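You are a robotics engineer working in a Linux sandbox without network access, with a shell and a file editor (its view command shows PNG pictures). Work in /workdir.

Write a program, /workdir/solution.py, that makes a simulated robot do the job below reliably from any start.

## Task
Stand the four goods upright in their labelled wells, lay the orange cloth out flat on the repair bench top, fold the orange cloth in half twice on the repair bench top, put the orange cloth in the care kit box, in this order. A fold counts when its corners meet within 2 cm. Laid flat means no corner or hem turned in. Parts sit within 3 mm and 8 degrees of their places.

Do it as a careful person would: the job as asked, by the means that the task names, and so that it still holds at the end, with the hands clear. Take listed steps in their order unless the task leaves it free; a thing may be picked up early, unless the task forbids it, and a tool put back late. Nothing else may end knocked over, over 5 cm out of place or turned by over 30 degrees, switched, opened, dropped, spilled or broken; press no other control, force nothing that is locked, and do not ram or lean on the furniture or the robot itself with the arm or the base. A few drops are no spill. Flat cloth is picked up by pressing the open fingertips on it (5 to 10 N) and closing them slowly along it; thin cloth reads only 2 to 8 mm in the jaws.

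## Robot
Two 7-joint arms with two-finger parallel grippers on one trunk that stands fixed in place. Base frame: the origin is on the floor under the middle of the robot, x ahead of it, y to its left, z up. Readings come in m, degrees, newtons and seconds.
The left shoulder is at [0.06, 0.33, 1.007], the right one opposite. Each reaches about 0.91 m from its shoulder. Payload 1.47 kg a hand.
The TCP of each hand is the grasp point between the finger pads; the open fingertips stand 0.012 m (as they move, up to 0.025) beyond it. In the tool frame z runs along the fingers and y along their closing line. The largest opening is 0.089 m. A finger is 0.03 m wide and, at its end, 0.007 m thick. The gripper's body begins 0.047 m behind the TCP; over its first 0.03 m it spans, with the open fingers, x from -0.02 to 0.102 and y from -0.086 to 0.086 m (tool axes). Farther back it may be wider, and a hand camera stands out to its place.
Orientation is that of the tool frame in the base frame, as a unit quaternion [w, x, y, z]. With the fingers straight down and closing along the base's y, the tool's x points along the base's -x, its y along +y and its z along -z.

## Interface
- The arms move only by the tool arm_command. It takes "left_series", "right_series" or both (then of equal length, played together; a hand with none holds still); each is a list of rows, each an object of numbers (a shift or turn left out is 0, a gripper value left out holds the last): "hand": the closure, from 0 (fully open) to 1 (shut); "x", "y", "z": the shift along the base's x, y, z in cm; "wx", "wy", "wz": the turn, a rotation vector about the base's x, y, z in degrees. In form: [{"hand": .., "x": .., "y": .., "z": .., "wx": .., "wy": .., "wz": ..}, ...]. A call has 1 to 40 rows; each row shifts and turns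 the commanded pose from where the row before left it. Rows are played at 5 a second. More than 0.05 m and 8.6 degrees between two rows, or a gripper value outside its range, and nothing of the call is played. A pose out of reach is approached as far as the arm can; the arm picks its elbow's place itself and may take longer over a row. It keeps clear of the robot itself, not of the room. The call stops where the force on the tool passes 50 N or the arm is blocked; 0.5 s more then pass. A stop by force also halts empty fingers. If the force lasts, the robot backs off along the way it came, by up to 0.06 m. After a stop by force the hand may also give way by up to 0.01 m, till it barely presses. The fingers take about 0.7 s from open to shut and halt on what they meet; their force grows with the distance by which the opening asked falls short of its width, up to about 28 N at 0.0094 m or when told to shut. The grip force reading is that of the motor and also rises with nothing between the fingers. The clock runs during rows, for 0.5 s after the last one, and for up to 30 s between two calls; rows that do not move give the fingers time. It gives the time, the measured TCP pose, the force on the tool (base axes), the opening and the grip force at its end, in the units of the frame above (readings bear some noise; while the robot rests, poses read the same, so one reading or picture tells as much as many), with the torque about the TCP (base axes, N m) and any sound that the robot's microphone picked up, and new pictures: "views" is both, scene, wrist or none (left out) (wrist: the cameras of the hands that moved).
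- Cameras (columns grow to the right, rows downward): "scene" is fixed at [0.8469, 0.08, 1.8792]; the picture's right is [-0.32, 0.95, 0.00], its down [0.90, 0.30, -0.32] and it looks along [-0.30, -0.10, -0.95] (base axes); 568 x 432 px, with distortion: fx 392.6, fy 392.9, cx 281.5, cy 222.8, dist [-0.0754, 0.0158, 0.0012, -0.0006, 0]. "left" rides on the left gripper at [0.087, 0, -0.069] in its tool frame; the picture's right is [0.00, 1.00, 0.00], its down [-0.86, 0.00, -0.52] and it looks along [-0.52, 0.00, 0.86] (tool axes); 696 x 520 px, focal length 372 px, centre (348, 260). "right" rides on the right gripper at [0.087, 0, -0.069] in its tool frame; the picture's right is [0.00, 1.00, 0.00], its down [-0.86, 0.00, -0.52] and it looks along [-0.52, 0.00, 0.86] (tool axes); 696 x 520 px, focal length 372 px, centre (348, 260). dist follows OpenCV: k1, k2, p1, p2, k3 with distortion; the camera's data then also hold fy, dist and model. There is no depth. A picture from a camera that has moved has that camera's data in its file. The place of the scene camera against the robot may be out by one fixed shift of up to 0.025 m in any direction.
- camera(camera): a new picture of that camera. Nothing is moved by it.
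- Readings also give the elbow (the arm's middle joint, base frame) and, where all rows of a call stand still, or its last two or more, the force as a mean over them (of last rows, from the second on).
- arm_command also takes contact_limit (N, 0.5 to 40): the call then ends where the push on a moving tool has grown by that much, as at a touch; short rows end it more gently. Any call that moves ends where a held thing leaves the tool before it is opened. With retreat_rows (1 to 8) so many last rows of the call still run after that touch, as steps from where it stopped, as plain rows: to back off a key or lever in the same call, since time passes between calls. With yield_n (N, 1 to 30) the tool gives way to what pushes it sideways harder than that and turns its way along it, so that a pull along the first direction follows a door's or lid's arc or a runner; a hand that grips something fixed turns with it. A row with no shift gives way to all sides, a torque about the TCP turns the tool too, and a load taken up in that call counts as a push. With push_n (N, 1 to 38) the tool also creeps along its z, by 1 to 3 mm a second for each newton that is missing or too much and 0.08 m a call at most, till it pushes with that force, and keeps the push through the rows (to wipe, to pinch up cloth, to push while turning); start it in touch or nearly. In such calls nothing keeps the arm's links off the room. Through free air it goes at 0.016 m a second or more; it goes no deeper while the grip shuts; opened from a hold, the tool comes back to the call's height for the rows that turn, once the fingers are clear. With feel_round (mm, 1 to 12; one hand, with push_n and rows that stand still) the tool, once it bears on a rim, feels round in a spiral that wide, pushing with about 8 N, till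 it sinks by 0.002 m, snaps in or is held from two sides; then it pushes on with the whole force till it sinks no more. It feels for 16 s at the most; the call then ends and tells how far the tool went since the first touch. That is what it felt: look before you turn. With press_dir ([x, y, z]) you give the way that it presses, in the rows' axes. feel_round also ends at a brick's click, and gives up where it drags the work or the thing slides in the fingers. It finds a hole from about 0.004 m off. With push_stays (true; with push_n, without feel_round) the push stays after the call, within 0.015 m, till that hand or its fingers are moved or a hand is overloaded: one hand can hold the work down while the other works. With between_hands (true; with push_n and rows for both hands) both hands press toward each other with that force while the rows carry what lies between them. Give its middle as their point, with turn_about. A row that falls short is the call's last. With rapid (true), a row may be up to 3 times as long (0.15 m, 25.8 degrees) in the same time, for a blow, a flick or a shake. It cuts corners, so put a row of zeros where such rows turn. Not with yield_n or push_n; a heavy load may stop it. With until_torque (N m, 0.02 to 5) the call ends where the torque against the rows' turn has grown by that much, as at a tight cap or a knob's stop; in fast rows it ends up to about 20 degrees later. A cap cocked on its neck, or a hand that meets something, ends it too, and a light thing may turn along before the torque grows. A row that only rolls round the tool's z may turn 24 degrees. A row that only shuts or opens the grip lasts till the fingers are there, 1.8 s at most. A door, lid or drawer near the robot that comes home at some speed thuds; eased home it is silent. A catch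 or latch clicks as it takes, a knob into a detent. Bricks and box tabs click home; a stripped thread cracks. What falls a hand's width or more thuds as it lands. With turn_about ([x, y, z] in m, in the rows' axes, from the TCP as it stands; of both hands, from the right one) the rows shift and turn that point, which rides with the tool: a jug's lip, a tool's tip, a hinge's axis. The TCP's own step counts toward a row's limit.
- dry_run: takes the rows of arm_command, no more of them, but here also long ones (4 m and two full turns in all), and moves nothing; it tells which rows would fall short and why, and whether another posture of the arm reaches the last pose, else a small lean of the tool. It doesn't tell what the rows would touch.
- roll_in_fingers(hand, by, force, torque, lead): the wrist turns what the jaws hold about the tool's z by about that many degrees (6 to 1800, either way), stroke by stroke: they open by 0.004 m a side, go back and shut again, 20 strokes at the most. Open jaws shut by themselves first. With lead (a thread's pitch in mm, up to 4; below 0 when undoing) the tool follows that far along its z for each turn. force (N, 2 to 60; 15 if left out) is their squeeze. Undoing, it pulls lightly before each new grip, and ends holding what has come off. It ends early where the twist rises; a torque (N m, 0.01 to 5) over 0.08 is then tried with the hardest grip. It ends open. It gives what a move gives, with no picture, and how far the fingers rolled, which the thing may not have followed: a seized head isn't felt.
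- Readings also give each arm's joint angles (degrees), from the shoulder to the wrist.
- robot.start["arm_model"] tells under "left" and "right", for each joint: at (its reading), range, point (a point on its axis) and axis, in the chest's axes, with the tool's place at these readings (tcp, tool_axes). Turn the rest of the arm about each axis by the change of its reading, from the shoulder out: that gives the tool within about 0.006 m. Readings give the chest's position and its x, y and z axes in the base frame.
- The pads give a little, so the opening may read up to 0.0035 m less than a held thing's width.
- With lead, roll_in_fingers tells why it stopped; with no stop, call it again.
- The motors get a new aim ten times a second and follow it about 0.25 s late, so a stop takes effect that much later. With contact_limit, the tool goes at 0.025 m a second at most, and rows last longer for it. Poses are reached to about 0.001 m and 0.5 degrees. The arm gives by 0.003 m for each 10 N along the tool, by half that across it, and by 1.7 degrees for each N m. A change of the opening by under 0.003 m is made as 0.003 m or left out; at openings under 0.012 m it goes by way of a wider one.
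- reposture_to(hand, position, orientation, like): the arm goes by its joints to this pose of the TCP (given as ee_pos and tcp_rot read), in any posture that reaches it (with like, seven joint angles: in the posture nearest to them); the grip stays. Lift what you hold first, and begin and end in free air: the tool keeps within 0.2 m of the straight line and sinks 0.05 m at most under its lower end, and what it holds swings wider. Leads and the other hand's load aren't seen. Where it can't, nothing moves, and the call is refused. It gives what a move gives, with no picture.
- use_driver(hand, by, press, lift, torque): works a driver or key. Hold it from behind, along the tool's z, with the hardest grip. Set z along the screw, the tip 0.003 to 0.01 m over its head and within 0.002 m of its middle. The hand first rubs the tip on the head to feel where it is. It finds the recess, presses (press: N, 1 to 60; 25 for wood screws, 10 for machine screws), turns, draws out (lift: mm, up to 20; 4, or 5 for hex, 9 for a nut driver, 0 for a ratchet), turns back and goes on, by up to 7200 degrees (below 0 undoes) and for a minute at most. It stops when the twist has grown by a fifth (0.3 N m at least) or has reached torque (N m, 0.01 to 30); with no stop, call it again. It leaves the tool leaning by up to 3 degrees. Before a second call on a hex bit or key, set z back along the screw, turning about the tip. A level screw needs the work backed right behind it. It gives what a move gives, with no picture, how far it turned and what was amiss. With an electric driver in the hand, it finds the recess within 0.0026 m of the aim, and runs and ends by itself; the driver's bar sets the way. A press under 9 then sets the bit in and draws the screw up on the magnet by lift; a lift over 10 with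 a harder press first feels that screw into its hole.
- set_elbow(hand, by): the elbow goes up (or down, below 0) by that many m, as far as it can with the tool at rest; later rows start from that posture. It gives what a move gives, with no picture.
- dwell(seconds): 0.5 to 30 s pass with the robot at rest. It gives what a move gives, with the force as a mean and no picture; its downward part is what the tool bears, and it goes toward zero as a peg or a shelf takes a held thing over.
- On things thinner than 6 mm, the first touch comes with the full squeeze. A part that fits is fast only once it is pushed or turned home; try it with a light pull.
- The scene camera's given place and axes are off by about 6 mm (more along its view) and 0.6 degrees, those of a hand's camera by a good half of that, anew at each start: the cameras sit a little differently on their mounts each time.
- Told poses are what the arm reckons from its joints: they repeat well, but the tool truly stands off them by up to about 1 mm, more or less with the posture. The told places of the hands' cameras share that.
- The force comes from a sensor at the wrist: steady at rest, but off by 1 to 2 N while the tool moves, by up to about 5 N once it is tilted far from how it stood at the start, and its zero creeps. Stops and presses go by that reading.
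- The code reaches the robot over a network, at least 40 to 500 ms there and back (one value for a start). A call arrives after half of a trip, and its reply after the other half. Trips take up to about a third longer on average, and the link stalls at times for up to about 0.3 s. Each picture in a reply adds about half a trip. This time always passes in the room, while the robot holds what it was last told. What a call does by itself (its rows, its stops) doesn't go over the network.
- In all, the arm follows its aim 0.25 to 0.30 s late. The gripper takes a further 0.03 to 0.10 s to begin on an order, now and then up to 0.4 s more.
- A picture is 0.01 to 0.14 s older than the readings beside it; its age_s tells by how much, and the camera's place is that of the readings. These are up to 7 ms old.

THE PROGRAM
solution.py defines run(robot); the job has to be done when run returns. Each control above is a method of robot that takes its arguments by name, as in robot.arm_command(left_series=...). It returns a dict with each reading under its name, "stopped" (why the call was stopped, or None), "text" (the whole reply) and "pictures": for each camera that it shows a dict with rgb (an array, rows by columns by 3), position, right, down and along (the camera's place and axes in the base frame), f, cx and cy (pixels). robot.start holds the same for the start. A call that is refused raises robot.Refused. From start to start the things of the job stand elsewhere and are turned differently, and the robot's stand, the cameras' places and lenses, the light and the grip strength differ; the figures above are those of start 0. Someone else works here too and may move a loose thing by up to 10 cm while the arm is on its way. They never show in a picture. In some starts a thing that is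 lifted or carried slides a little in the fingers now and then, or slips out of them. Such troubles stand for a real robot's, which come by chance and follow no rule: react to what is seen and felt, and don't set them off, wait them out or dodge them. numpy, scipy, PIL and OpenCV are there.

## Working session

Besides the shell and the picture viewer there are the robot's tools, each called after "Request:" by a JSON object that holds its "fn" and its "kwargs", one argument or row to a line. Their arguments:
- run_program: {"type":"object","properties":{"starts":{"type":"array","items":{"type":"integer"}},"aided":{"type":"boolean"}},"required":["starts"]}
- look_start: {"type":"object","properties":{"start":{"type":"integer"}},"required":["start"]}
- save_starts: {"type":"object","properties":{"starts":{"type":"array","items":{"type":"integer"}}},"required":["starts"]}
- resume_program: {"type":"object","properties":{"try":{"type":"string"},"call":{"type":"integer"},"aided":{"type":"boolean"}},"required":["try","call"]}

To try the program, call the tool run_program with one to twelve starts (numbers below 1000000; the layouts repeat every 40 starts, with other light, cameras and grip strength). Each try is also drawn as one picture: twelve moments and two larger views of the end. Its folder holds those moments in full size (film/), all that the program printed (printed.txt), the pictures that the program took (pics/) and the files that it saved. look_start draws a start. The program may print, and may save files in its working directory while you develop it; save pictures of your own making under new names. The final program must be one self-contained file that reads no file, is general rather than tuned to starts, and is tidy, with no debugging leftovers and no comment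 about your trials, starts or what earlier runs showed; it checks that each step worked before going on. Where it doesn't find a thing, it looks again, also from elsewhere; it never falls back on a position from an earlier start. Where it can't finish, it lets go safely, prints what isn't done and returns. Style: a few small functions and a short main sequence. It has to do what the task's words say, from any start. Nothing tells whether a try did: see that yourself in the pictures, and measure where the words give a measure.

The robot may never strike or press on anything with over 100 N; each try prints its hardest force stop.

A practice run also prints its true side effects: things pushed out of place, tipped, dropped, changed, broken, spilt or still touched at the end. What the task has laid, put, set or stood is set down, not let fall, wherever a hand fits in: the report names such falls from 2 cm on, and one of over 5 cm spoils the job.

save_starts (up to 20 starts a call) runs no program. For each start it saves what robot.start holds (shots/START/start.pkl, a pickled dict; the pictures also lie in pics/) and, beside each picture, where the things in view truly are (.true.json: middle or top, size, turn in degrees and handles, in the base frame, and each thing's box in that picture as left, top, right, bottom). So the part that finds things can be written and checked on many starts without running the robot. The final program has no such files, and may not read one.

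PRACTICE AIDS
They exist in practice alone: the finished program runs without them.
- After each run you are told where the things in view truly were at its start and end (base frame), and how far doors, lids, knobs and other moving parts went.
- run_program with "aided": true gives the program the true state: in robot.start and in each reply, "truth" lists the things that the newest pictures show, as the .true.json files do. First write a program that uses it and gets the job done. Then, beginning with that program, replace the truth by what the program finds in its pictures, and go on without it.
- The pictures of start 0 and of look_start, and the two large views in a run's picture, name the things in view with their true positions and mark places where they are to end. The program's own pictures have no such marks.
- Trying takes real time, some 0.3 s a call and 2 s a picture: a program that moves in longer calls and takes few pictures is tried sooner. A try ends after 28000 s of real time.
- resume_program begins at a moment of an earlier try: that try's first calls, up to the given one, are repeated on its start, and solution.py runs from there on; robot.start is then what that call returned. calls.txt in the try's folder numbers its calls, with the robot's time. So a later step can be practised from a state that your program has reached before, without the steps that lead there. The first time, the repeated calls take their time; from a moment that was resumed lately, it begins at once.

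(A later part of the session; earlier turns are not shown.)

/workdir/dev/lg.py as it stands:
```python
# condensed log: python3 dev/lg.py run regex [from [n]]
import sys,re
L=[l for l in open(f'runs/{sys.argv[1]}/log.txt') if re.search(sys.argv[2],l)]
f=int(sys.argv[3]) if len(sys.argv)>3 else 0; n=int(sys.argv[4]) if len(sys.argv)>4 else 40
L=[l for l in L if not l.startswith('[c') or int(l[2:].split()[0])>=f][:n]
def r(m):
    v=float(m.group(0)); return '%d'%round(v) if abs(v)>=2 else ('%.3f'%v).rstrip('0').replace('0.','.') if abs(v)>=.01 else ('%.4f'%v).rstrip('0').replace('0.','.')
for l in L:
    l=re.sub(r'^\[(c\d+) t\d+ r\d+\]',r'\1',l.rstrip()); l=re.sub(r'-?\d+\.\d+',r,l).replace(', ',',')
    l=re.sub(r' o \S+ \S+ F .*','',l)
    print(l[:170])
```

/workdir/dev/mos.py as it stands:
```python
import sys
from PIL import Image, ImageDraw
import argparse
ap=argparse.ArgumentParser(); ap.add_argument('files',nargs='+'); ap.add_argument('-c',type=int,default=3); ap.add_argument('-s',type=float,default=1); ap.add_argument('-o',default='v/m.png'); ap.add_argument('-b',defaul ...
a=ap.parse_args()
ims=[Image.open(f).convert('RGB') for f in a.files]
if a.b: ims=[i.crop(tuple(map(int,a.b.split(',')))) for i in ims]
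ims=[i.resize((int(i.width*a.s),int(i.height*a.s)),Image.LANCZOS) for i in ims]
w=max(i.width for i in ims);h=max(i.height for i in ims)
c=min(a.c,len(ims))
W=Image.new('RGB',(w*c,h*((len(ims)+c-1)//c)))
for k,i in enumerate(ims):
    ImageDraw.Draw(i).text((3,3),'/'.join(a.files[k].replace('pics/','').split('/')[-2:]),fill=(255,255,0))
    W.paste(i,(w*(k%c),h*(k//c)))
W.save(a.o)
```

Request:
{"fn": "run_program", "kwargs": {
  "starts": [0,1,2,3,4,5,6,7],
  "aided": true
}}

```text
start 0: the program ran to its end; ended at 735 s after 288 calls; force stops 0; side effects: none; picture: runs/031_start0/film.png
truly, at the start (base frame, m): screen spray middle [0.541, -0.165, 0.808], turned -173.0 degrees; green tube of cotton buds middle [0.593, -0.424, 0.801], turned 177.0 degrees; red dust brush middle [0.646, -0.253, 0.815], turned -89.0 degrees; yellow felt squeegee middle [0.646, -0.321, 0.802], turned -89.0 degrees; orange cloth middle [0.58, 0.022, 0.783], its own corners [[0.541, 0.015, 0.761], [0.585, -0.088, 0.761], [0.517, -0.04, 0.761], [0.646, 0.075, 0.768]], 20% lying open; repair bench top top [0.825, 0.26, 0.76], turned -90.0 degrees; care kit box top [0.615, 0.28, 0.764], turned -90.0 degrees; bagged phone case middle [0.587, -0.823, 0.903], turned 160.0 degrees; care kit box middle [0.65, 0.28, 0.773], turned -90.0 degrees; bagged phone case middle [0.625, -0.823, 0.903], turned 160.0 degrees; bagged phone case middle [0.663, -0.823, 0.903], turned 160.0 degrees
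truly, at the end (base frame, m): screen spray middle [0.771, 0.373, 0.812], turned -118.0 degrees; green tube of cotton buds middle [0.775, 0.329, 0.805], turned -40.0 degrees; red dust brush middle [0.778, 0.291, 0.813], turned -32.0 degrees; yellow felt squeegee middle [0.784, 0.233, 0.8], turned -86.0 degrees; orange cloth middle [0.719, -0.021, 0.766], its own corners [[0.787, -0.218, 0.765], [0.651, -0.015, 0.76], [0.792, 0.132, 0.779], [0.589, -0.04, 0.767]], 47% lying open; repair bench top top [0.825, 0.26, 0.76], turned -90.0 degrees; care kit box top [0.641, 0.285, 0.764], turned -86.0 degrees; care kit box middle [0.677, 0.288, 0.773], turned -86.0 degrees; goods stand middle [0.646, -0.231, 0.771], turned -89.0 degrees; phone main board middle [0.843, 0.261, 0.761], turned -83.0 degrees; job card middle [0.795, 0.5, 0.76], turned -90.0 degrees; screen cleaning sponge middle [0.9, 0.39, 0.77]
truly, parts that move: holder clamp knob turns from 0 (shut) to 5400 (open) degrees: 0 at the start, 0 to 0 on the way, 0 at the end; holder jaw slides from 0 (shut) to 45 (open) mm: 0 at the start, 0 to 0 on the way, 0 at the end
Not done: fold and pack cloth (the cloth does not come flat)
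Not done: the cloth is not packed.

start 1: the program ran to its end; ended at 747 s after 305 calls; force stops 0; side effects: none; picture: runs/031_start1/film.png
truly, at the start (base frame, m): screen spray middle [0.511, -0.315, 0.774], turned -81.0 degrees; green tube of cotton buds middle [0.5, -0.048, 0.801], turned -177.0 degrees; red dust brush middle [0.61, -0.34, 0.815], turned -80.0 degrees; yellow felt squeegee middle [0.621, -0.407, 0.802], turned -80.0 degrees; orange cloth middle [0.637, -0.002, 0.783], its own corners [[0.583, 0.002, 0.761], [0.628, -0.087, 0.761], [0.57, -0.048, 0.787], [0.708, 0.074, 0.761]], 20% lying open; repair bench top top [0.825, 0.26, 0.76], turned -90.0 degrees; care kit box top [0.615, 0.28, 0.764], turned -90.0 degrees; goods stand middle [0.607, -0.322, 0.771], turned -80.0 degrees; care kit box middle [0.65, 0.28, 0.773], turned -90.0 degrees
truly, at the end (base frame, m): screen spray middle [0.757, 0.358, 0.812], turned 54.0 degrees; green tube of cotton buds middle [0.756, 0.314, 0.805], turned -138.0 degrees; red dust brush middle [0.757, 0.276, 0.813], turned -27.0 degrees; yellow felt squeegee middle [0.758, 0.216, 0.8], turned -90.0 degrees; orange cloth middle [0.724, -0.117, 0.765], its own corners [[0.861, 0.018, 0.771], [0.572, 0.022, 0.761], [0.609, -0.271, 0.76], [0.818, -0.231, 0.761]], 87% lying open; repair bench top top [0.825, 0.26, 0.76], turned -90.0 degrees; care kit box top [0.62, 0.279, 0.764], turned -90.0 degrees; goods stand middle [0.608, -0.318, 0.772], turned -80.0 degrees; care kit box middle [0.655, 0.279, 0.773], turned -90.0 degrees; phone main board middle [0.84, 0.26, 0.761], turned -78.0 degrees; job card middle [0.795, 0.5, 0.76], turned -90.0 degrees; screen cleaning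 sponge middle [0.9, 0.39, 0.77]
truly, parts that move: heating plate knob turns from 0 (shut) to 120 (open) degrees: 0 at the start, 0 to 0 on the way, 0 at the end; holder clamp knob turns from 0 (shut) to 5400 (open) degrees: 0 at the start, 0 to 0 on the way, 0 at the end; tweezers leg turns from 0 (shut) to 5 (open) degrees: -0 at the start, -0 to -0 on the way, -0 at the end; holder jaw slides from 0 (shut) to 45 (open) mm: 0 at the start, 0 to 0 on the way, 0 at the end
Not done: fold and pack cloth (the cloth does not come flat)
Not done: the cloth is not packed.

start 2: the program ran to its end; ended at 551 s after 235 calls; force stops 0; side effects: none; picture: runs/031_start2/film.png
truly, at the start (base frame, m): screen spray middle [0.53, -0.482, 0.808], turned -47.0 degrees; green tube of cotton buds middle [0.553, -0.254, 0.801], turned 15.0 degrees; red dust brush middle [0.651, -0.422, 0.815], turned -96.0 degrees; yellow felt squeegee middle [0.644, -0.49, 0.802], turned -96.0 degrees; orange cloth middle [0.679, -0.078, 0.784], its own corners [[0.626, -0.073, 0.761], [0.668, -0.163, 0.761], [0.607, -0.114, 0.771], [0.765, -0.036, 0.761]], 19% lying open; repair bench top top [0.825, 0.16, 0.76], turned -90.0 degrees; care kit box top [0.615, 0.18, 0.764], turned -90.0 degrees; care kit box middle [0.65, 0.18, 0.773], turned -90.0 degrees; phone main board middle [0.84, 0.16, 0.761], turned -78.0 degrees; bagged phone case middle [0.587, -0.923, 0.903], turned 160.0 degrees
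truly, at the end (base frame, m): screen spray middle [0.752, 0.259, 0.812], turned 21.0 degrees; green tube of cotton buds middle [0.751, 0.215, 0.805], turned 141.0 degrees; red dust brush middle [0.752, 0.177, 0.813], turned -43.0 degrees; yellow felt squeegee middle [0.752, 0.119, 0.8], turned -90.0 degrees; orange cloth middle [0.655, -0.154, 0.763], its own corners [[0.785, -0.246, 0.761], [0.773, -0.036, 0.77], [0.506, -0.023, 0.761], [0.531, -0.206, 0.761]], 78% lying open; repair bench top top [0.825, 0.16, 0.76], turned -90.0 degrees; care kit box top [0.615, 0.181, 0.764], turned -90.0 degrees; care kit box middle [0.65, 0.181, 0.773], turned -90.0 degrees; goods stand middle [0.651, -0.402, 0.771], turned -96.0 degrees; phone main board middle [0.84, 0.16, 0.761], turned -78.0 degrees; job card middle [0.795, 0.4, 0.76], turned -90.0 degrees; screen cleaning sponge middle [0.9, 0.29, 0.77]
truly, parts that move: heating plate knob turns from 0 (shut) to 120 (open) degrees: 0 at the start, 0 to 0 on the way, 0 at the end; holder clamp knob turns from 0 (shut) to 5400 (open) degrees: 0 at the start, 0 to 0 on the way, 0 at the end; tweezers leg turns from 0 (shut) to 5 (open) degrees: -0 at the start, -0 to -0 on the way, -0 at the end; holder jaw slides from 0 (shut) to 45 (open) mm: 0 at the start, 0 to 0 on the way, 0 at the end
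Not done: fold and pack cloth (a pose is out of reach)
Not done: the cloth is not packed.

start 3: the program ran to its end; ended at 708 s after 282 calls; force stops 0; side effects: none; picture: runs/031_start3/film.png
truly, at the start (base frame, m): screen spray middle [0.664, -0.382, 0.808], turned 118.0 degrees; green tube of cotton buds middle [0.616, -0.134, 0.801], turned 43.0 degrees; red dust brush middle [0.546, -0.328, 0.815], turned -87.0 degrees; yellow felt squeegee middle [0.549, -0.396, 0.802], turned -87.0 degrees; orange cloth middle [0.648, 0.017, 0.78], its own corners [[0.587, -0.005, 0.761], [0.661, -0.107, 0.77], [0.615, -0.042, 0.793], [0.694, 0.105, 0.761]], 22% lying open; repair bench top top [0.825, 0.26, 0.76], turned -90.0 degrees; care kit box top [0.615, 0.28, 0.764], turned -90.0 degrees; goods stand middle [0.545, -0.31, 0.771], turned -87.0 degrees
truly, at the end (base frame, m): screen spray middle [0.751, 0.359, 0.812], turned 171.0 degrees; green tube of cotton buds middle [0.75, 0.314, 0.805], turned 148.0 degrees; red dust brush middle [0.751, 0.277, 0.813], turned -41.0 degrees; yellow felt squeegee middle [0.75, 0.218, 0.8], turned -90.0 degrees; orange cloth middle [0.608, 0.292, 0.769], its own corners [[0.685, 0.243, 0.781], [0.666, 0.217, 0.766], [0.679, 0.225, 0.765], [0.677, 0.215, 0.767]], 27% lying open; repair bench top top [0.825, 0.26, 0.76], turned -90.0 degrees; care kit box top [0.614, 0.28, 0.764], turned -90.0 degrees; care kit box middle [0.65, 0.28, 0.773], turned -90.0 degrees; goods stand middle [0.546, -0.305, 0.771], turned -87.0 degrees; phone main board middle [0.84, 0.26, 0.761], turned -78.0 degrees; job card middle [0.795, 0.5, 0.76], turned -90.0 degrees; screen cleaning sponge middle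 [0.9, 0.39, 0.77]
truly, parts that move: holder clamp knob turns from 0 (shut) to 5400 (open) degrees: 0 at the start, 0 to 0 on the way, 0 at the end; tweezers leg turns from 0 (shut) to 5 (open) degrees: -0 at the start, -0 to -0 on the way, -0 at the end; holder jaw slides from 0 (shut) to 45 (open) mm: 0 at the start, 0 to 0 on the way, 0 at the end; heating plate knob turns from 0 (shut) to 120 (open) degrees: 0 at the start, 0 to 0 on the way, 0 at the end
Not done: fold and pack cloth (a pose is out of reach)
Not done: the cloth is not packed.

start 4: the program ran to its end; ended at 524 s after 202 calls; force stops 0; side effects: none; picture: runs/031_start4/film.png
truly, at the start (base frame, m): screen spray middle [0.563, -0.036, 0.808], turned -161.0 degrees; green tube of cotton buds middle [0.535, -0.176, 0.771], turned -108.0 degrees; red dust brush middle [0.61, -0.228, 0.815], turned -106.0 degrees; yellow felt squeegee middle [0.591, -0.293, 0.802], turned -106.0 degrees; orange cloth middle [0.583, 0.083, 0.78], its own corners [[0.548, 0.098, 0.761], [0.629, 0.011, 0.761], [0.534, 0.056, 0.792], [0.625, 0.154, 0.761]], 20% lying open; repair bench top top [0.825, 0.36, 0.76], turned -90.0 degrees; care kit box top [0.615, 0.38, 0.764], turned -90.0 degrees; goods stand middle [0.615, -0.21, 0.771], turned -106.0 degrees; care kit box middle [0.65, 0.38, 0.773], turned -90.0 degrees
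truly, at the end (base frame, m): screen spray middle [0.747, 0.459, 0.812], turned -170.0 degrees; green tube of cotton buds middle [0.746, 0.416, 0.805], turned -146.0 degrees; red dust brush middle [0.748, 0.377, 0.813], turned -56.0 degrees; yellow felt squeegee middle [0.748, 0.32, 0.8], turned -90.0 degrees; orange cloth middle [0.666, 0.028, 0.763], its own corners [[0.518, -0.103, 0.761], [0.783, -0.078, 0.782], [0.801, 0.057, 0.761], [0.549, 0.179, 0.765]], 80% lying open; repair bench top top [0.825, 0.36, 0.76], turned -90.0 degrees; care kit box top [0.61, 0.381, 0.764], turned -90.0 degrees; goods stand middle [0.618, -0.21, 0.771], turned -105.0 degrees; opened phone middle [0.988, 0.029, 0.768], turned -78.0 degrees; clear screen guard middle [1.021, 0.085, 0.763], turned -89.0 degrees; screen guard liner middle [1.023, 0.085, 0.763], turned -89.0 degrees; care kit box middle [0.646, 0.381, 0.773], turned -90.0 degrees; phone main board middle [0.84, 0.36, 0.761], turned -78.0 degrees; tweezers leg middle [1.016, -0.108, 0.767], turned to -0.0 degrees (shut 0.0, open 5.0); phone card tray middle [1.092, 0.025, 0.764], turned -80.0 degrees; silicone repair mat middle [1.071, -0.063, 0.765], turned -90.0 degrees
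truly, parts that move: tweezers leg turns from 0 (shut) to 5 (open) degrees: -0 at the start, -0 to -0 on the way, -0 at the end; holder clamp knob turns from 0 (shut) to 5400 (open) degrees: 0 at the start, 0 to 0 on the way, 0 at the end; holder jaw slides from 0 (shut) to 45 (open) mm: 0 at the start, 0 to 0 on the way, 0 at the end; heating plate knob turns from 0 (shut) to 120 (open) degrees: 0 at the start, 0 to 0 on the way, 0 at the end
Not done: fold and pack cloth (a pose is out of reach)
Not done: the cloth is not packed.

start 5: the program ran to its end; ended at 831 s after 301 calls; force stops 0; side effects: none; picture: runs/031_start5/film.png
truly, at the start (base frame, m): screen spray middle [0.644, -0.273, 0.808], turned 106.0 degrees; green tube of cotton buds middle [0.721, -0.135, 0.801], turned 91.0 degrees; red dust brush middle [0.552, -0.187, 0.815], turned -94.0 degrees; yellow felt squeegee middle [0.548, -0.255, 0.802], turned -94.0 degrees; orange cloth middle [0.584, 0.086, 0.783], its own corners [[0.533, 0.084, 0.761], [0.576, -0.011, 0.761], [0.527, 0.031, 0.776], [0.64, 0.146, 0.767]], 21% lying open; repair bench top top [0.825, 0.36, 0.76], turned -90.0 degrees; care kit box top [0.615, 0.38, 0.764], turned -90.0 degrees; bagged phone case middle [0.587, -0.723, 0.903], turned 160.0 degrees; bagged phone case middle [0.625, -0.723, 0.903], turned 160.0 degrees; bagged phone case middle [0.663, -0.723, 0.903], turned 160.0 degrees; care kit box middle [0.65, 0.38, 0.773], turned -90.0 degrees; bagged phone case middle [0.701, -0.723, 0.903], turned 160.0 degrees; bagged phone case middle [0.755, -0.723, 0.901], turned 160.0 degrees
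truly, at the end (base frame, m): screen spray middle [0.755, 0.453, 0.812], turned -179.0 degrees; green tube of cotton buds middle [0.755, 0.408, 0.805], turned -162.0 degrees; red dust brush middle [0.754, 0.371, 0.813], turned 48.0 degrees; yellow felt squeegee middle [0.754, 0.311, 0.8], turned -90.0 degrees; orange cloth middle [0.617, 0.386, 0.767], its own corners [[0.698, 0.33, 0.771], [0.682, 0.327, 0.766], [0.639, 0.313, 0.767], [0.644, 0.315, 0.766]], 26% lying open; repair bench top top [0.825, 0.36, 0.76], turned -90.0 degrees; care kit box top [0.617, 0.375, 0.764], turned -90.0 degrees; care kit box middle [0.653, 0.375, 0.773], turned -90.0 degrees; goods stand middle [0.553, -0.166, 0.771], turned -94.0 degrees; phone main board middle [0.84, 0.36, 0.761], turned -78.0 degrees; holder clamp knob middle [0.914, -0.347, 0.767], turned to 0.0 degrees (shut 0.0, open 5400.0)
truly, parts that move: tweezers leg turns from 0 (shut) to 5 (open) degrees: -0 at the start, -0 to -0 on the way, -0 at the end; holder clamp knob turns from 0 (shut) to 5400 (open) degrees: 0 at the start, 0 to 0 on the way, 0 at the end; holder jaw slides from 0 (shut) to 45 (open) mm: 0 at the start, 0 to 0 on the way, 0 at the end; heating plate knob turns from 0 (shut) to 120 (open) degrees: 0 at the start, 0 to 0 on the way, 0 at the end
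The goods and the folded cloth are in the box.

start 6: the program ran to its end; ended at 498 s after 216 calls; force stops 0; side effects: none; picture: runs/031_start6/film.png
truly, at the start (base frame, m): screen spray middle [0.711, -0.14, 0.814], turned -67.0 degrees; green tube of cotton buds middle [0.591, -0.147, 0.771], turned -97.0 degrees; red dust brush middle [0.671, -0.256, 0.815], turned -94.0 degrees; yellow felt squeegee middle [0.667, -0.324, 0.802], turned -94.0 degrees; orange cloth middle [0.583, 0.032, 0.784], its own corners [[0.537, 0.027, 0.761], [0.597, -0.037, 0.761], [0.516, -0.022, 0.761], [0.568, 0.155, 0.769]], 20% lying open; repair bench top top [0.825, 0.26, 0.76], turned -90.0 degrees; care kit box top [0.615, 0.28, 0.764], turned -90.0 degrees; bagged phone case middle [0.587, -0.823, 0.903], turned 160.0 degrees; bagged phone case middle [0.625, -0.823, 0.903], turned 160.0 degrees; bagged phone case middle [0.663, -0.823, 0.903], turned 160.0 degrees; bagged phone case middle [0.701, -0.823, 0.903], turned 160.0 degrees; bagged phone case middle [0.755, -0.823, 0.901], turned 160.0 degrees; care kit box middle [0.65, 0.28, 0.773], turned -90.0 degrees; bagged phone case middle [0.809, -0.823, 0.901], turned 160.0 degrees
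truly, at the end (base frame, m): screen spray middle [0.753, 0.358, 0.812], turned -27.0 degrees; green tube of cotton buds middle [0.752, 0.314, 0.805], turned 141.0 degrees; red dust brush middle [0.753, 0.276, 0.813], turned -58.0 degrees; yellow felt squeegee middle [0.753, 0.217, 0.8], turned -90.0 degrees; orange cloth middle [0.596, -0.002, 0.762], its own corners [[0.468, 0.011, 0.772], [0.735, 0.005, 0.763], [0.751, 0.046, 0.768], [0.465, 0.091, 0.759]], 48% lying open; repair bench top top [0.825, 0.26, 0.76], turned -90.0 degrees; care kit box top [0.616, 0.279, 0.764], turned -90.0 degrees; care kit box middle [0.652, 0.279, 0.773], turned -90.0 degrees; goods stand middle [0.67, -0.24, 0.771], turned -93.0 degrees; phone main board middle [0.84, 0.26, 0.761], turned -78.0 degrees; job card middle [0.795, 0.5, 0.76], turned -90.0 degrees; screen cleaning sponge middle [0.9, 0.39, 0.77]
truly, parts that move: holder jaw slides from 0 (shut) to 45 (open) mm: 0 at the start, 0 to 0 on the way, 0 at the end; heating plate knob turns from 0 (shut) to 120 (open) degrees: 0 at the start, 0 to 0 on the way, 0 at the end; holder clamp knob turns from 0 (shut) to 5400 (open) degrees: 0 at the start, 0 to 0 on the way, 0 at the end
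Not done: fold and pack cloth (the cloth did not slide to the edge)
Not done: the cloth is not packed.

start 7: the program ran to its end; ended at 641 s after 288 calls; force stops 0; side effects: none; picture: runs/031_start7/film.png
truly, at the start (base frame, m): screen spray middle [0.528, -0.335, 0.808], turned -120.0 degrees; green tube of cotton buds middle [0.62, -0.259, 0.807], turned -134.0 degrees; red dust brush middle [0.673, -0.319, 0.815], turned -72.0 degrees; yellow felt squeegee middle [0.694, -0.384, 0.802], turned -72.0 degrees; orange cloth middle [0.563, -0.033, 0.786], its own corners [[0.515, -0.036, 0.761], [0.566, -0.123, 0.761], [0.5, -0.105, 0.782], [0.601, 0.07, 0.761]], 19% lying open; repair bench top top [0.825, 0.26, 0.76], turned -90.0 degrees; care kit box top [0.615, 0.28, 0.764], turned -90.0 degrees; bagged phone case middle [0.587, -0.823, 0.903], turned 160.0 degrees; bagged phone case middle [0.625, -0.823, 0.903], turned 160.0 degrees; care kit box middle [0.65, 0.28, 0.773], turned -90.0 degrees; bagged phone case middle [0.663, -0.823, 0.903], turned 160.0 degrees; bagged phone case middle [0.701, -0.823, 0.903], turned 160.0 degrees
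truly, at the end (base frame, m): screen spray middle [0.75, 0.368, 0.812], turned -51.0 degrees; green tube of cotton buds middle [0.752, 0.324, 0.805], turned -9.0 degrees; red dust brush middle [0.754, 0.285, 0.813], turned -43.0 degrees; yellow felt squeegee middle [0.759, 0.228, 0.8], turned -88.0 degrees; orange cloth middle [0.644, -0.055, 0.762], its own corners [[0.493, 0.078, 0.761], [0.516, -0.195, 0.768], [0.788, -0.178, 0.773], [0.766, 0.071, 0.777]], 96% lying open; repair bench top top [0.825, 0.26, 0.76], turned -90.0 degrees; care kit box top [0.618, 0.284, 0.764], turned -88.0 degrees; care kit box middle [0.653, 0.285, 0.773], turned -88.0 degrees; goods stand middle [0.667, -0.3, 0.772], turned -72.0 degrees; phone main board middle [0.84, 0.26, 0.761], turned -78.0 degrees; job card middle [0.795, 0.5, 0.76], turned -90.0 degrees; screen cleaning sponge middle [0.9, 0.39, 0.77]
truly, parts that move: holder jaw slides from 0 (shut) to 45 (open) mm: 0 at the start, 0 to 0 on the way, 0 at the end; heating plate knob turns from 0 (shut) to 120 (open) degrees: 0 at the start, 0 to 0 on the way, 0 at the end; holder clamp knob turns from 0 (shut) to 5400 (open) degrees: 0 at the start, 0 to 0 on the way, 0 at the end
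Not done: fold and pack cloth (the cloth does not come flat)
Not done: the cloth is not packed.
```

```bash
cd /workdir; for s in 0 1; do echo "== $s"; python3 dev/lg.py 031_start$s 'cloth true|TROUBLE|taut|strokes|STOP|stand|Trace' 0 60 | grep -v "as was asked" | cut -c1-150; done; python3 dev/mos.py runs/031_start0/o_*.png runs/031_start1/o_*.png -c 6 -s 0.6
```

```text
== 0
c118 STOP stopped in row 3 (left hand): it sank and bears again,or is held from two sides; the commanded pose
c128 stand [.646,-.231] [.092,.25] -89 [.645,-.234,.771]
c131 stand grip .021 [.646,-.249,.769]
c138 cloth true 541,15,1 585,-88,1 517,-40,1 646,75,8 open .2 top .826
c143 TROUBLE in spread the cloth slipped out
c152 cloth true 577,-1,3 670,-96,1 568,3,1 638,82,1 open .3 top .805
c162 taut .242 .95 .0015 .0035
c169 cloth true 584,-79,11 759,-196,1 607,-51,2 807,27,19 open .4 top .799
c175 cloth true 610,-179,11 805,-90,1 599,-148,3 623,63,24 open .41 top .796
c182 taut .199 .75 .0033 .0015
c189 cloth true 766,-135,26 585,-18,2 754,-138,35 789,67,16 open .3 top .795
c195 cloth true 598,-133,24 584,64,2 589,-138,27 771,-35,16 open .3 top .793
c202 taut .176 3 .0024 .0029
c209 cloth true 812,-116,1 773,23,8 780,-168,23 565,-116,11 open .36 top .794
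c231 taut .406 .15 .012 .01
c241 cloth true 498,119,2 763,162,18 558,162,14 453,134,-45 open .43 top .801
c252 cloth true 683,-111,16 637,-11,7 673,65,13 592,-3,33 open .28 top .804
c268 taut .33 .95 .002 .002
c275 cloth true 784,-218,9 651,-15,0 792,132,19 586,-35,5 open .48 top .784
c275 TROUBLE fold_and_pack_cloth the cloth does not come flat
c278 stand [.646,-.308] [.092,.25] . [.645,-.31,.771]
c281 stand grip .021 [.664,-.308,.769]
c287 stand [.646,-.229] [.092,.25] -89 [.646,-.231,.771]
== 1
c135 STOP stopped in row 3 (left hand): it sank and bears again,or is held from two sides; the commanded pose
c144 stand [.608,-.319] [.092,.252] -80 [.607,-.322,.771]
c147 stand grip .021 [.611,-.336,.769]
c154 cloth true 583,2,1 628,-87,1 570,-48,27 708,74,1 open .2 top .82
c163 taut .2 3 .0091 .0036
c170 cloth true 687,-95,26 768,-183,33 764,-128,44 710,60,1 open .26 top .805
c180 TROUBLE in spread the fingers do not catch the cloth
c183 cloth true 701,-134,16 779,-189,21 771,-130,31 717,64,1 open .27 top .799
c193 cloth true 532,-2,1 626,97,10 627,23,2 618,-185,22 open .35 top .802
c202 taut .262 1. .0031 .0023
c209 cloth true 611,-4,1 796,97,4 757,77,1 787,-187,18 open .43 top .79
c215 cloth true 585,64,1 789,9,4 746,21,1 598,-192,19 open .44 top .789
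c224 taut .237 4 .0023 .0023
c231 cloth true 793,87,17 511,94,12 510,-191,4 785,-172,16 open .95 top .777
c231 strokes 4
c251 cloth true 675,127,15 520,168,5 440,-49,-36 688,-126,12 open .67 top .816
c259 taut .222 5 .0021 .0029
c266 cloth true 780,94,19 509,85,1 520,-206,4 778,-158,11 open .94 top .779
c266 strokes 5
c292 cloth true 861,18,11 572,22,1 608,-271,3 818,-231,1 open .87 top .8
c292 TROUBLE fold_and_pack_cloth the cloth does not come flat
c295 stand [.646,-.394] [.092,.251] .674 [.645,-.397,.771]
c298 stand grip .02 [.664,-.393,.769]
c304 stand [.609,-.315] [.092,.251] -81 [.608,-.318,.772]
```

View /workdir/v/m.png

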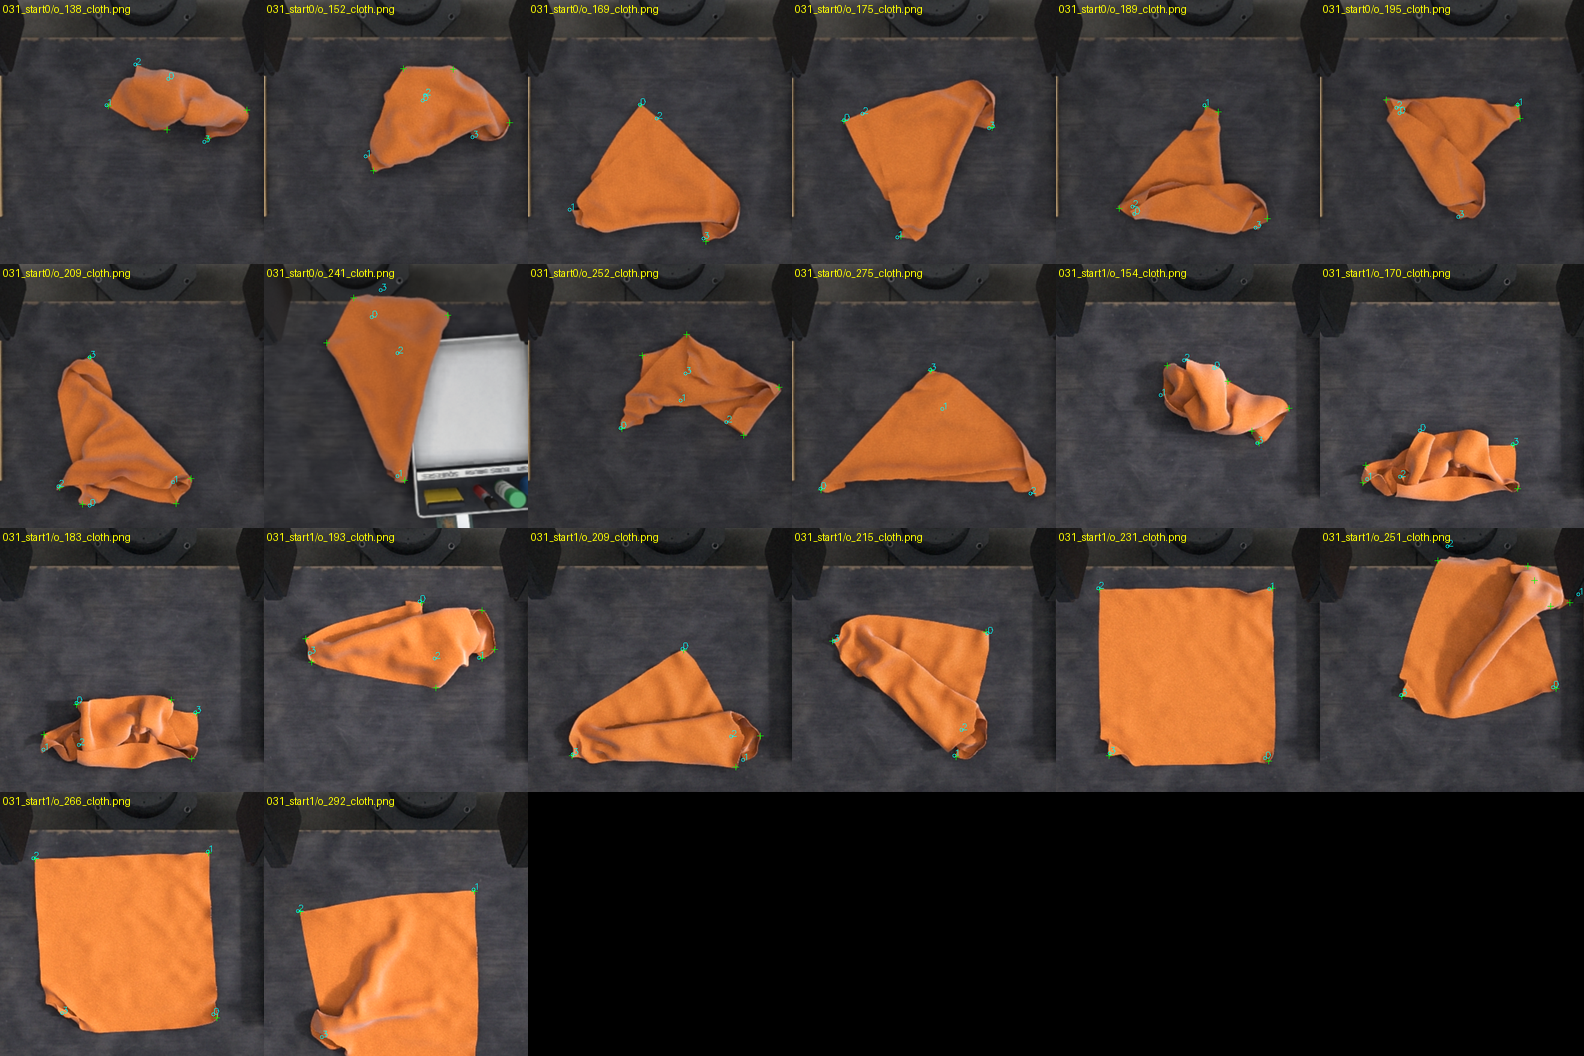

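```bash
cd /workdir && for s in 2 4 7; do echo "== $s"; python3 dev/lg.py 031_start$s 'cloth true|TROUBLE|taut|strokes|STOP|Trace' 120 60 | grep -v "as was asked" | cut -c1-130; done; python3 dev/mos.py runs/031_start2/o_*.png runs/031_start4/o_*.png runs/031_start7/o_*.png -c 7 -s 0.55
```

```text
== 2
c126 STOP stopped in row 3 (left hand): it sank and bears again,or is held from two sides; the commanded pose
c146 cloth true 626,-73,1 668,-163,1 607,-114,11 765,-36,1 open .19 top .822
c155 taut .204 1.25 .0023 .0032
c162 cloth true 607,-219,1 758,-279,1 696,-205,10 794,-81,8 open .38 top .805
c168 cloth true 590,-265,1 750,-252,1 656,-201,3 659,-39,2 open .41 top .804
c176 taut .228 2 .0023 .0023
c183 cloth true 759,-262,20 528,-187,1 699,-150,1 752,-27,21 open .53 top .787
c189 cloth true 593,-269,22 535,-27,1 641,-155,1 767,-117,22 open .51 top .792
c197 taut .228 4 .002 .0023
c204 cloth true 785,-246,1 770,-33,10 502,-25,1 531,-206,1 open .78 top .787
c204 strokes 17
c220 TROUBLE fold_and_pack_cloth a pose is out of reach
== 4
c128 taut .229 1.1 .0029 .004
c135 cloth true 549,-31,1 774,-118,1 655,20,1 741,73,1 open .52 top .803
c142 taut .172 2 .0023 .0023
c149 cloth true 787,-89,12 504,-67,1 514,74,2 715,83,10 open .72 top .784
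c156 taut .171 1.8 .0029 .0023
c163 cloth true 505,-120,1 771,-86,22 786,39,1 529,166,5 open .81 top .786
c163 strokes 11
c185 TROUBLE fold_and_pack_cloth a pose is out of reach
== 7
c138 cloth true 515,-36,1 566,-123,1 500,-105,22 601,70,1 open .19 top .83
c144 taut .139 4 .0032 .0027
c151 cloth true 656,-83,1 690,-149,1 765,-93,34 778,35,4 open .26 top .809
c159 taut .192 1.75 .0035 .0032
c166 cloth true 695,-88,1 768,-146,29 771,-86,19 753,44,19 open .29 top .804
c174 taut .155 4 .0041 .0019
c181 cloth true 552,98,3 544,-116,8 731,-130,13 732,27,14 open .63 top .794
c187 cloth true 627,113,4 498,-45,8 633,-170,10 736,-40,16 open .62 top .791
c200 taut .323 2 .0024 .0027
c207 cloth true 765,128,13 654,-84,12 761,-253,1 606,-61,2 open .4 top .782
c230 taut .394 . .022 .0027
c239 cloth true 571,-135,1 766,-265,1 527,-331,12 753,-247,13 open .38 top .811
c245 cloth true 542,-87,3 725,64,1 721,-182,12 703,56,13 open .39 top .808
c252 taut .214 1.2 .0024 .0016
c259 cloth true 530,118,2 777,57,1 792,-169,10 781,77,16 open .54 top .779
c268 taut .247 2 .0067 .0016
c275 cloth true 493,78,1 516,-195,8 788,-178,13 766,71,17 open .96 top .777
c275 TROUBLE fold_and_pack_cloth the cloth does not come flat
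```

View /workdir/v/m.png

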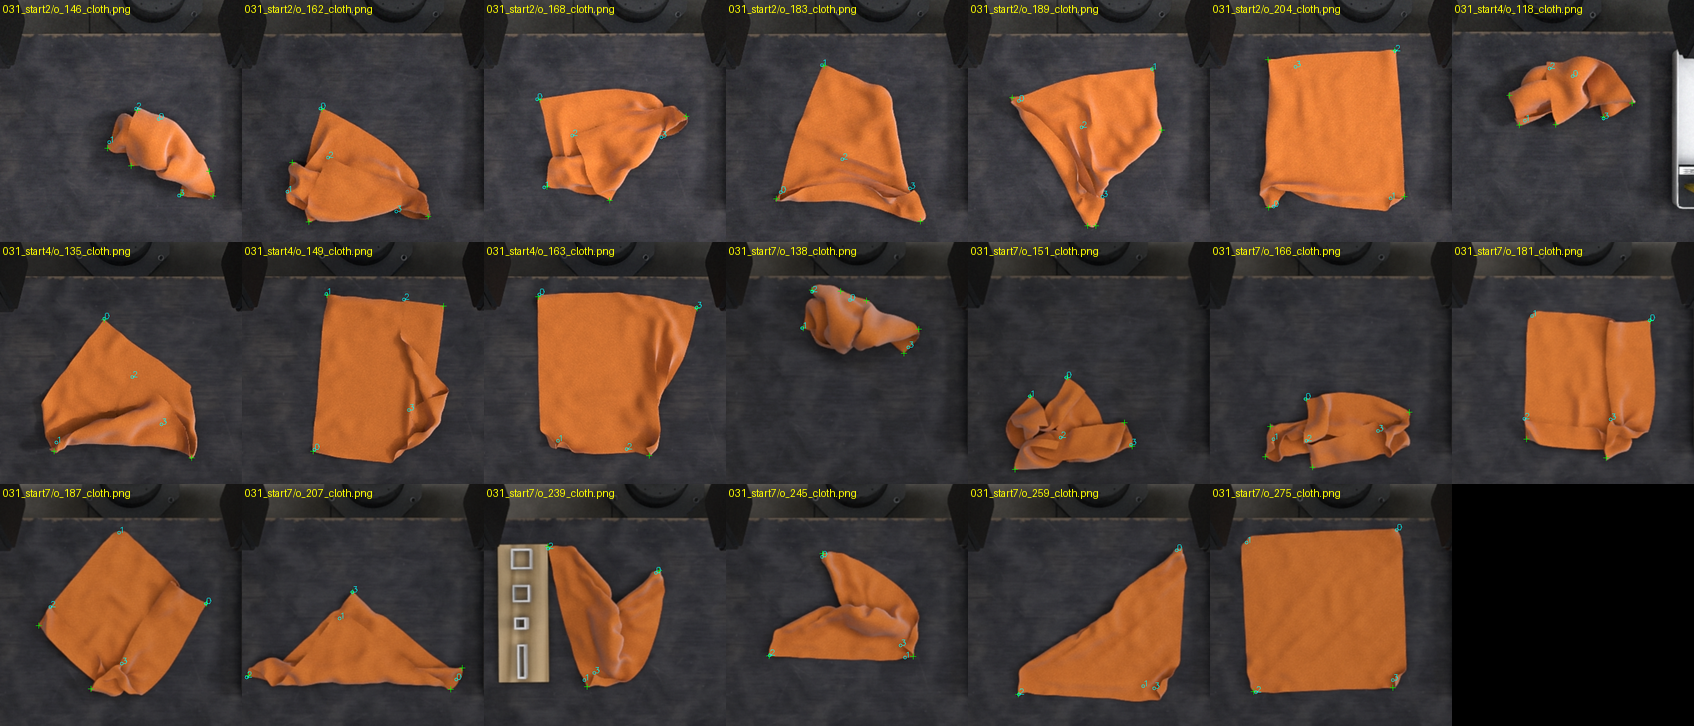

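```bash
cd /workdir && for s in 3 5 6; do echo "== $s"; python3 dev/lg.py 031_start$s 'cloth true|TROUBLE|taut|strokes|STOP|Trace|landed|free|flat|there| at ' 100 60 | grep -v "as was asked" | grep -v sees| cut -c1-150; done; python3 dev/mos.py runs/031_start3/o_*.png runs/031_start5/o_*.png runs/031_start6/o_*.png -c 8 -s 0.5
```

```text
== 3
c136 cloth true 587,-5,1 661,-107,10 615,-42,33 694,105,1 open .22 top .815
c149 taut .276 1.25 .0036 .002
c156 cloth true 557,-44,10 777,-219,13 649,-23,1 746,40,1 open .58 top .792
c162 cloth true 551,72,10 572,-212,12 630,19,1 757,-3,1 open .59 top .791
c169 taut .234 4 .0016 .0024
c176 cloth true 788,92,3 748,-140,22 513,-207,1 502,83,1 open .95 top .782
c176 strokes 6
c204 cloth true 792,92,1 808,-190,1 516,-209,1 505,83,1 open .98 top .768
c206 cloth true 792,92,1 808,-190,1 516,-209,1 505,83,1 open .98 top .768
c210 landed 792,92,1 808,-190,1 774,-195,12 758,96,14 | tips 759,74,13 773,-169,14 o .0024 .0024
c212 free 792,92,2 809,-190,1 759,-197,4 753,98,12 | tips  o
c224 cloth true 800,94,1 808,-195,1 825,-182,9 796,98,12 open .49 top .777
c230 cloth true 470,85,1 755,39,1 745,58,10 465,82,12 open .49 top .777
c230 there [[.464,.084],[.442,-.048],[.735,-.084],[.746,.058]]
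c233 flat 474,84,3 751,36,1 739,54,12 467,82,12 | tips 471,66,8 469,-30,5 o .002 .012
c234 landed 738,56,13 754,35,2 743,53,0 739,54,25 | tips 740,38,20 718,-57,22 o .002 .011
c236 free 748,55,14 754,36,2 742,55,1 763,50,1 | tips  o
c249 cloth true 755,47,8 756,34,2 744,51,1 764,48,1 open .25 top .783
c259 cloth true 584,67,10 587,54,2 574,70,1 593,68,1 open .25 top .776
c259 there [[.454,.074],[.444,-.076],[.591,-.07],[.593,.069]]
c263 flat 579,67,13 587,54,2 575,70,1 591,68,1 | tips 469,-1,6 o .011
c264 at 685,244,21 667,217,6 679,225,5 677,216,7 | tips 609,335,30 o .01
c266 NOTE left hand out of reach,approached as far as the arm can row 2 (row 2: joint 6 at its end (1 is at the shoulder); short by .009 m and . degre
c266 TROUBLE fold_and_pack_cloth a pose is out of reach
c268 NOTE left hand out of reach,approached as far as the arm can row 6 (row 6: joint 6 at its end (1 is at the shoulder); short by .007 m and 1. degr
c269 NOTE left hand out of reach,approached as far as the arm can row 4 (row 4: joint 6 at its end (1 is at the shoulder); short by .027 m and 6 degre
== 5
c119 cloth true 533,84,1 576,-11,1 527,31,16 640,146,7 open .21 top .821
c126 taut .153 .85 .0029 .0019
c133 cloth true 604,-19,3 731,-56,22 709,-16,12 705,63,2 open .27 top .814
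c139 cloth true 572,-70,2 715,-29,2 658,-3,13 600,73,4 open .3 top .808
c149 taut .236 .95 .0024 .0019
c156 cloth true 787,-113,1 508,-39,1 670,125,1 814,142,1 open .72 top .795
c162 cloth true 588,-146,1 504,77,1 721,82,1 827,1,6 open .64 top .791
c171 taut .235 1.2 .0019 .0017
c178 cloth true 782,-119,13 762,135,14 496,160,1 506,-130,1 open .96 top .774
c178 strokes 4
c198 cloth true 819,-79,13 825,196,12 539,207,1 540,-84,1 open .97 top .773
c200 cloth true 819,-79,13 825,196,12 539,207,1 540,-84,1 open .97 top .773
c200 strokes 4
c220 cloth true 828,-82,12 828,195,9 541,209,1 541,-83,1 open .97 top .772
c222 cloth true 828,-82,12 828,195,9 541,209,1 541,-83,1 open .97 top .772
c226 landed 842,-81,12 827,195,10 794,204,13 796,-88,13 | tips 794,181,13 796,-65,13 o .0019 .0019
c228 free 842,-81,12 827,195,11 782,206,6 787,-86,20 | tips  o
c241 cloth true 843,-82,12 828,196,9 777,201,8 807,-92,4 open .49 top .774
c247 cloth true 745,62,12 471,91,8 455,44,10 749,23,4 open .49 top .775
c247 there [[.46,.09],[.442,-.044],[.735,-.078],[.743,.063]]
c250 flat 744,60,12 466,69,11 457,33,18 747,21,4 | tips 469,72,6 469,-26,5 o .0029 .0024
c251 landed 744,60,12 735,41,26 738,4,39 749,15,3 | tips 735,44,21 719,-54,21 o .0019 .0019
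c253 free 744,61,11 754,46,3 759,0,1 748,12,2 | tips  o
c266 cloth true 743,66,7 751,50,1 757,4,1 745,13,2 open .26 top .776
c276 cloth true 583,74,7 592,59,1 601,14,1 589,21,2 open .26 top .775
c276 there [[.45,.073],[.45,-.078],[.6,-.07],[.581,.073]]
c279 flat 583,75,7 586,62,2 594,14,2 589,21,2 | tips 470,-2,7 o .0041
c280 at 698,330,11 682,327,6 639,313,7 644,315,6 | tips 615,430,29 o .0031
c287 cloth true 698,330,11 682,327,6 639,313,7 644,315,6 open .26 top .78
== 6
c120 cloth true 537,27,1 597,-37,1 516,-22,1 568,155,9 open .2 top .825
c126 cloth true 606,-64,1 688,-76,1 620,-116,1 552,59,12 open .22 top .811
c138 taut .246 1.2 .002 .0025
c145 cloth true 525,103,14 503,-187,5 791,-183,12 769,99,14 open .91 top .794
c145 strokes 7
c177 cloth true 527,115,12 517,-174,5 804,-173,11 806,114,1 open .96 top .772
c179 cloth true 527,115,12 517,-174,5 804,-173,11 806,114,1 open .96 top .772
c183 landed 767,111,24 769,-167,27 805,-173,11 807,115,1 | tips 769,92,13 771,-154,13 o .002 .002
c185 free 792,103,21 758,-162,9 805,-172,11 806,117,1 | tips  o
c197 cloth true 734,97,11 766,-166,3 808,-174,8 808,114,1 open .49 top .775
c203 cloth true 468,11,12 735,5,3 751,46,8 465,91,-1 open .48 top .777
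c203 there [[.462,.088],[.428,-.048],[.722,-.094],[.748,.046]]
c203 TROUBLE fold_and_pack_cloth the cloth did not slide to the edge
```

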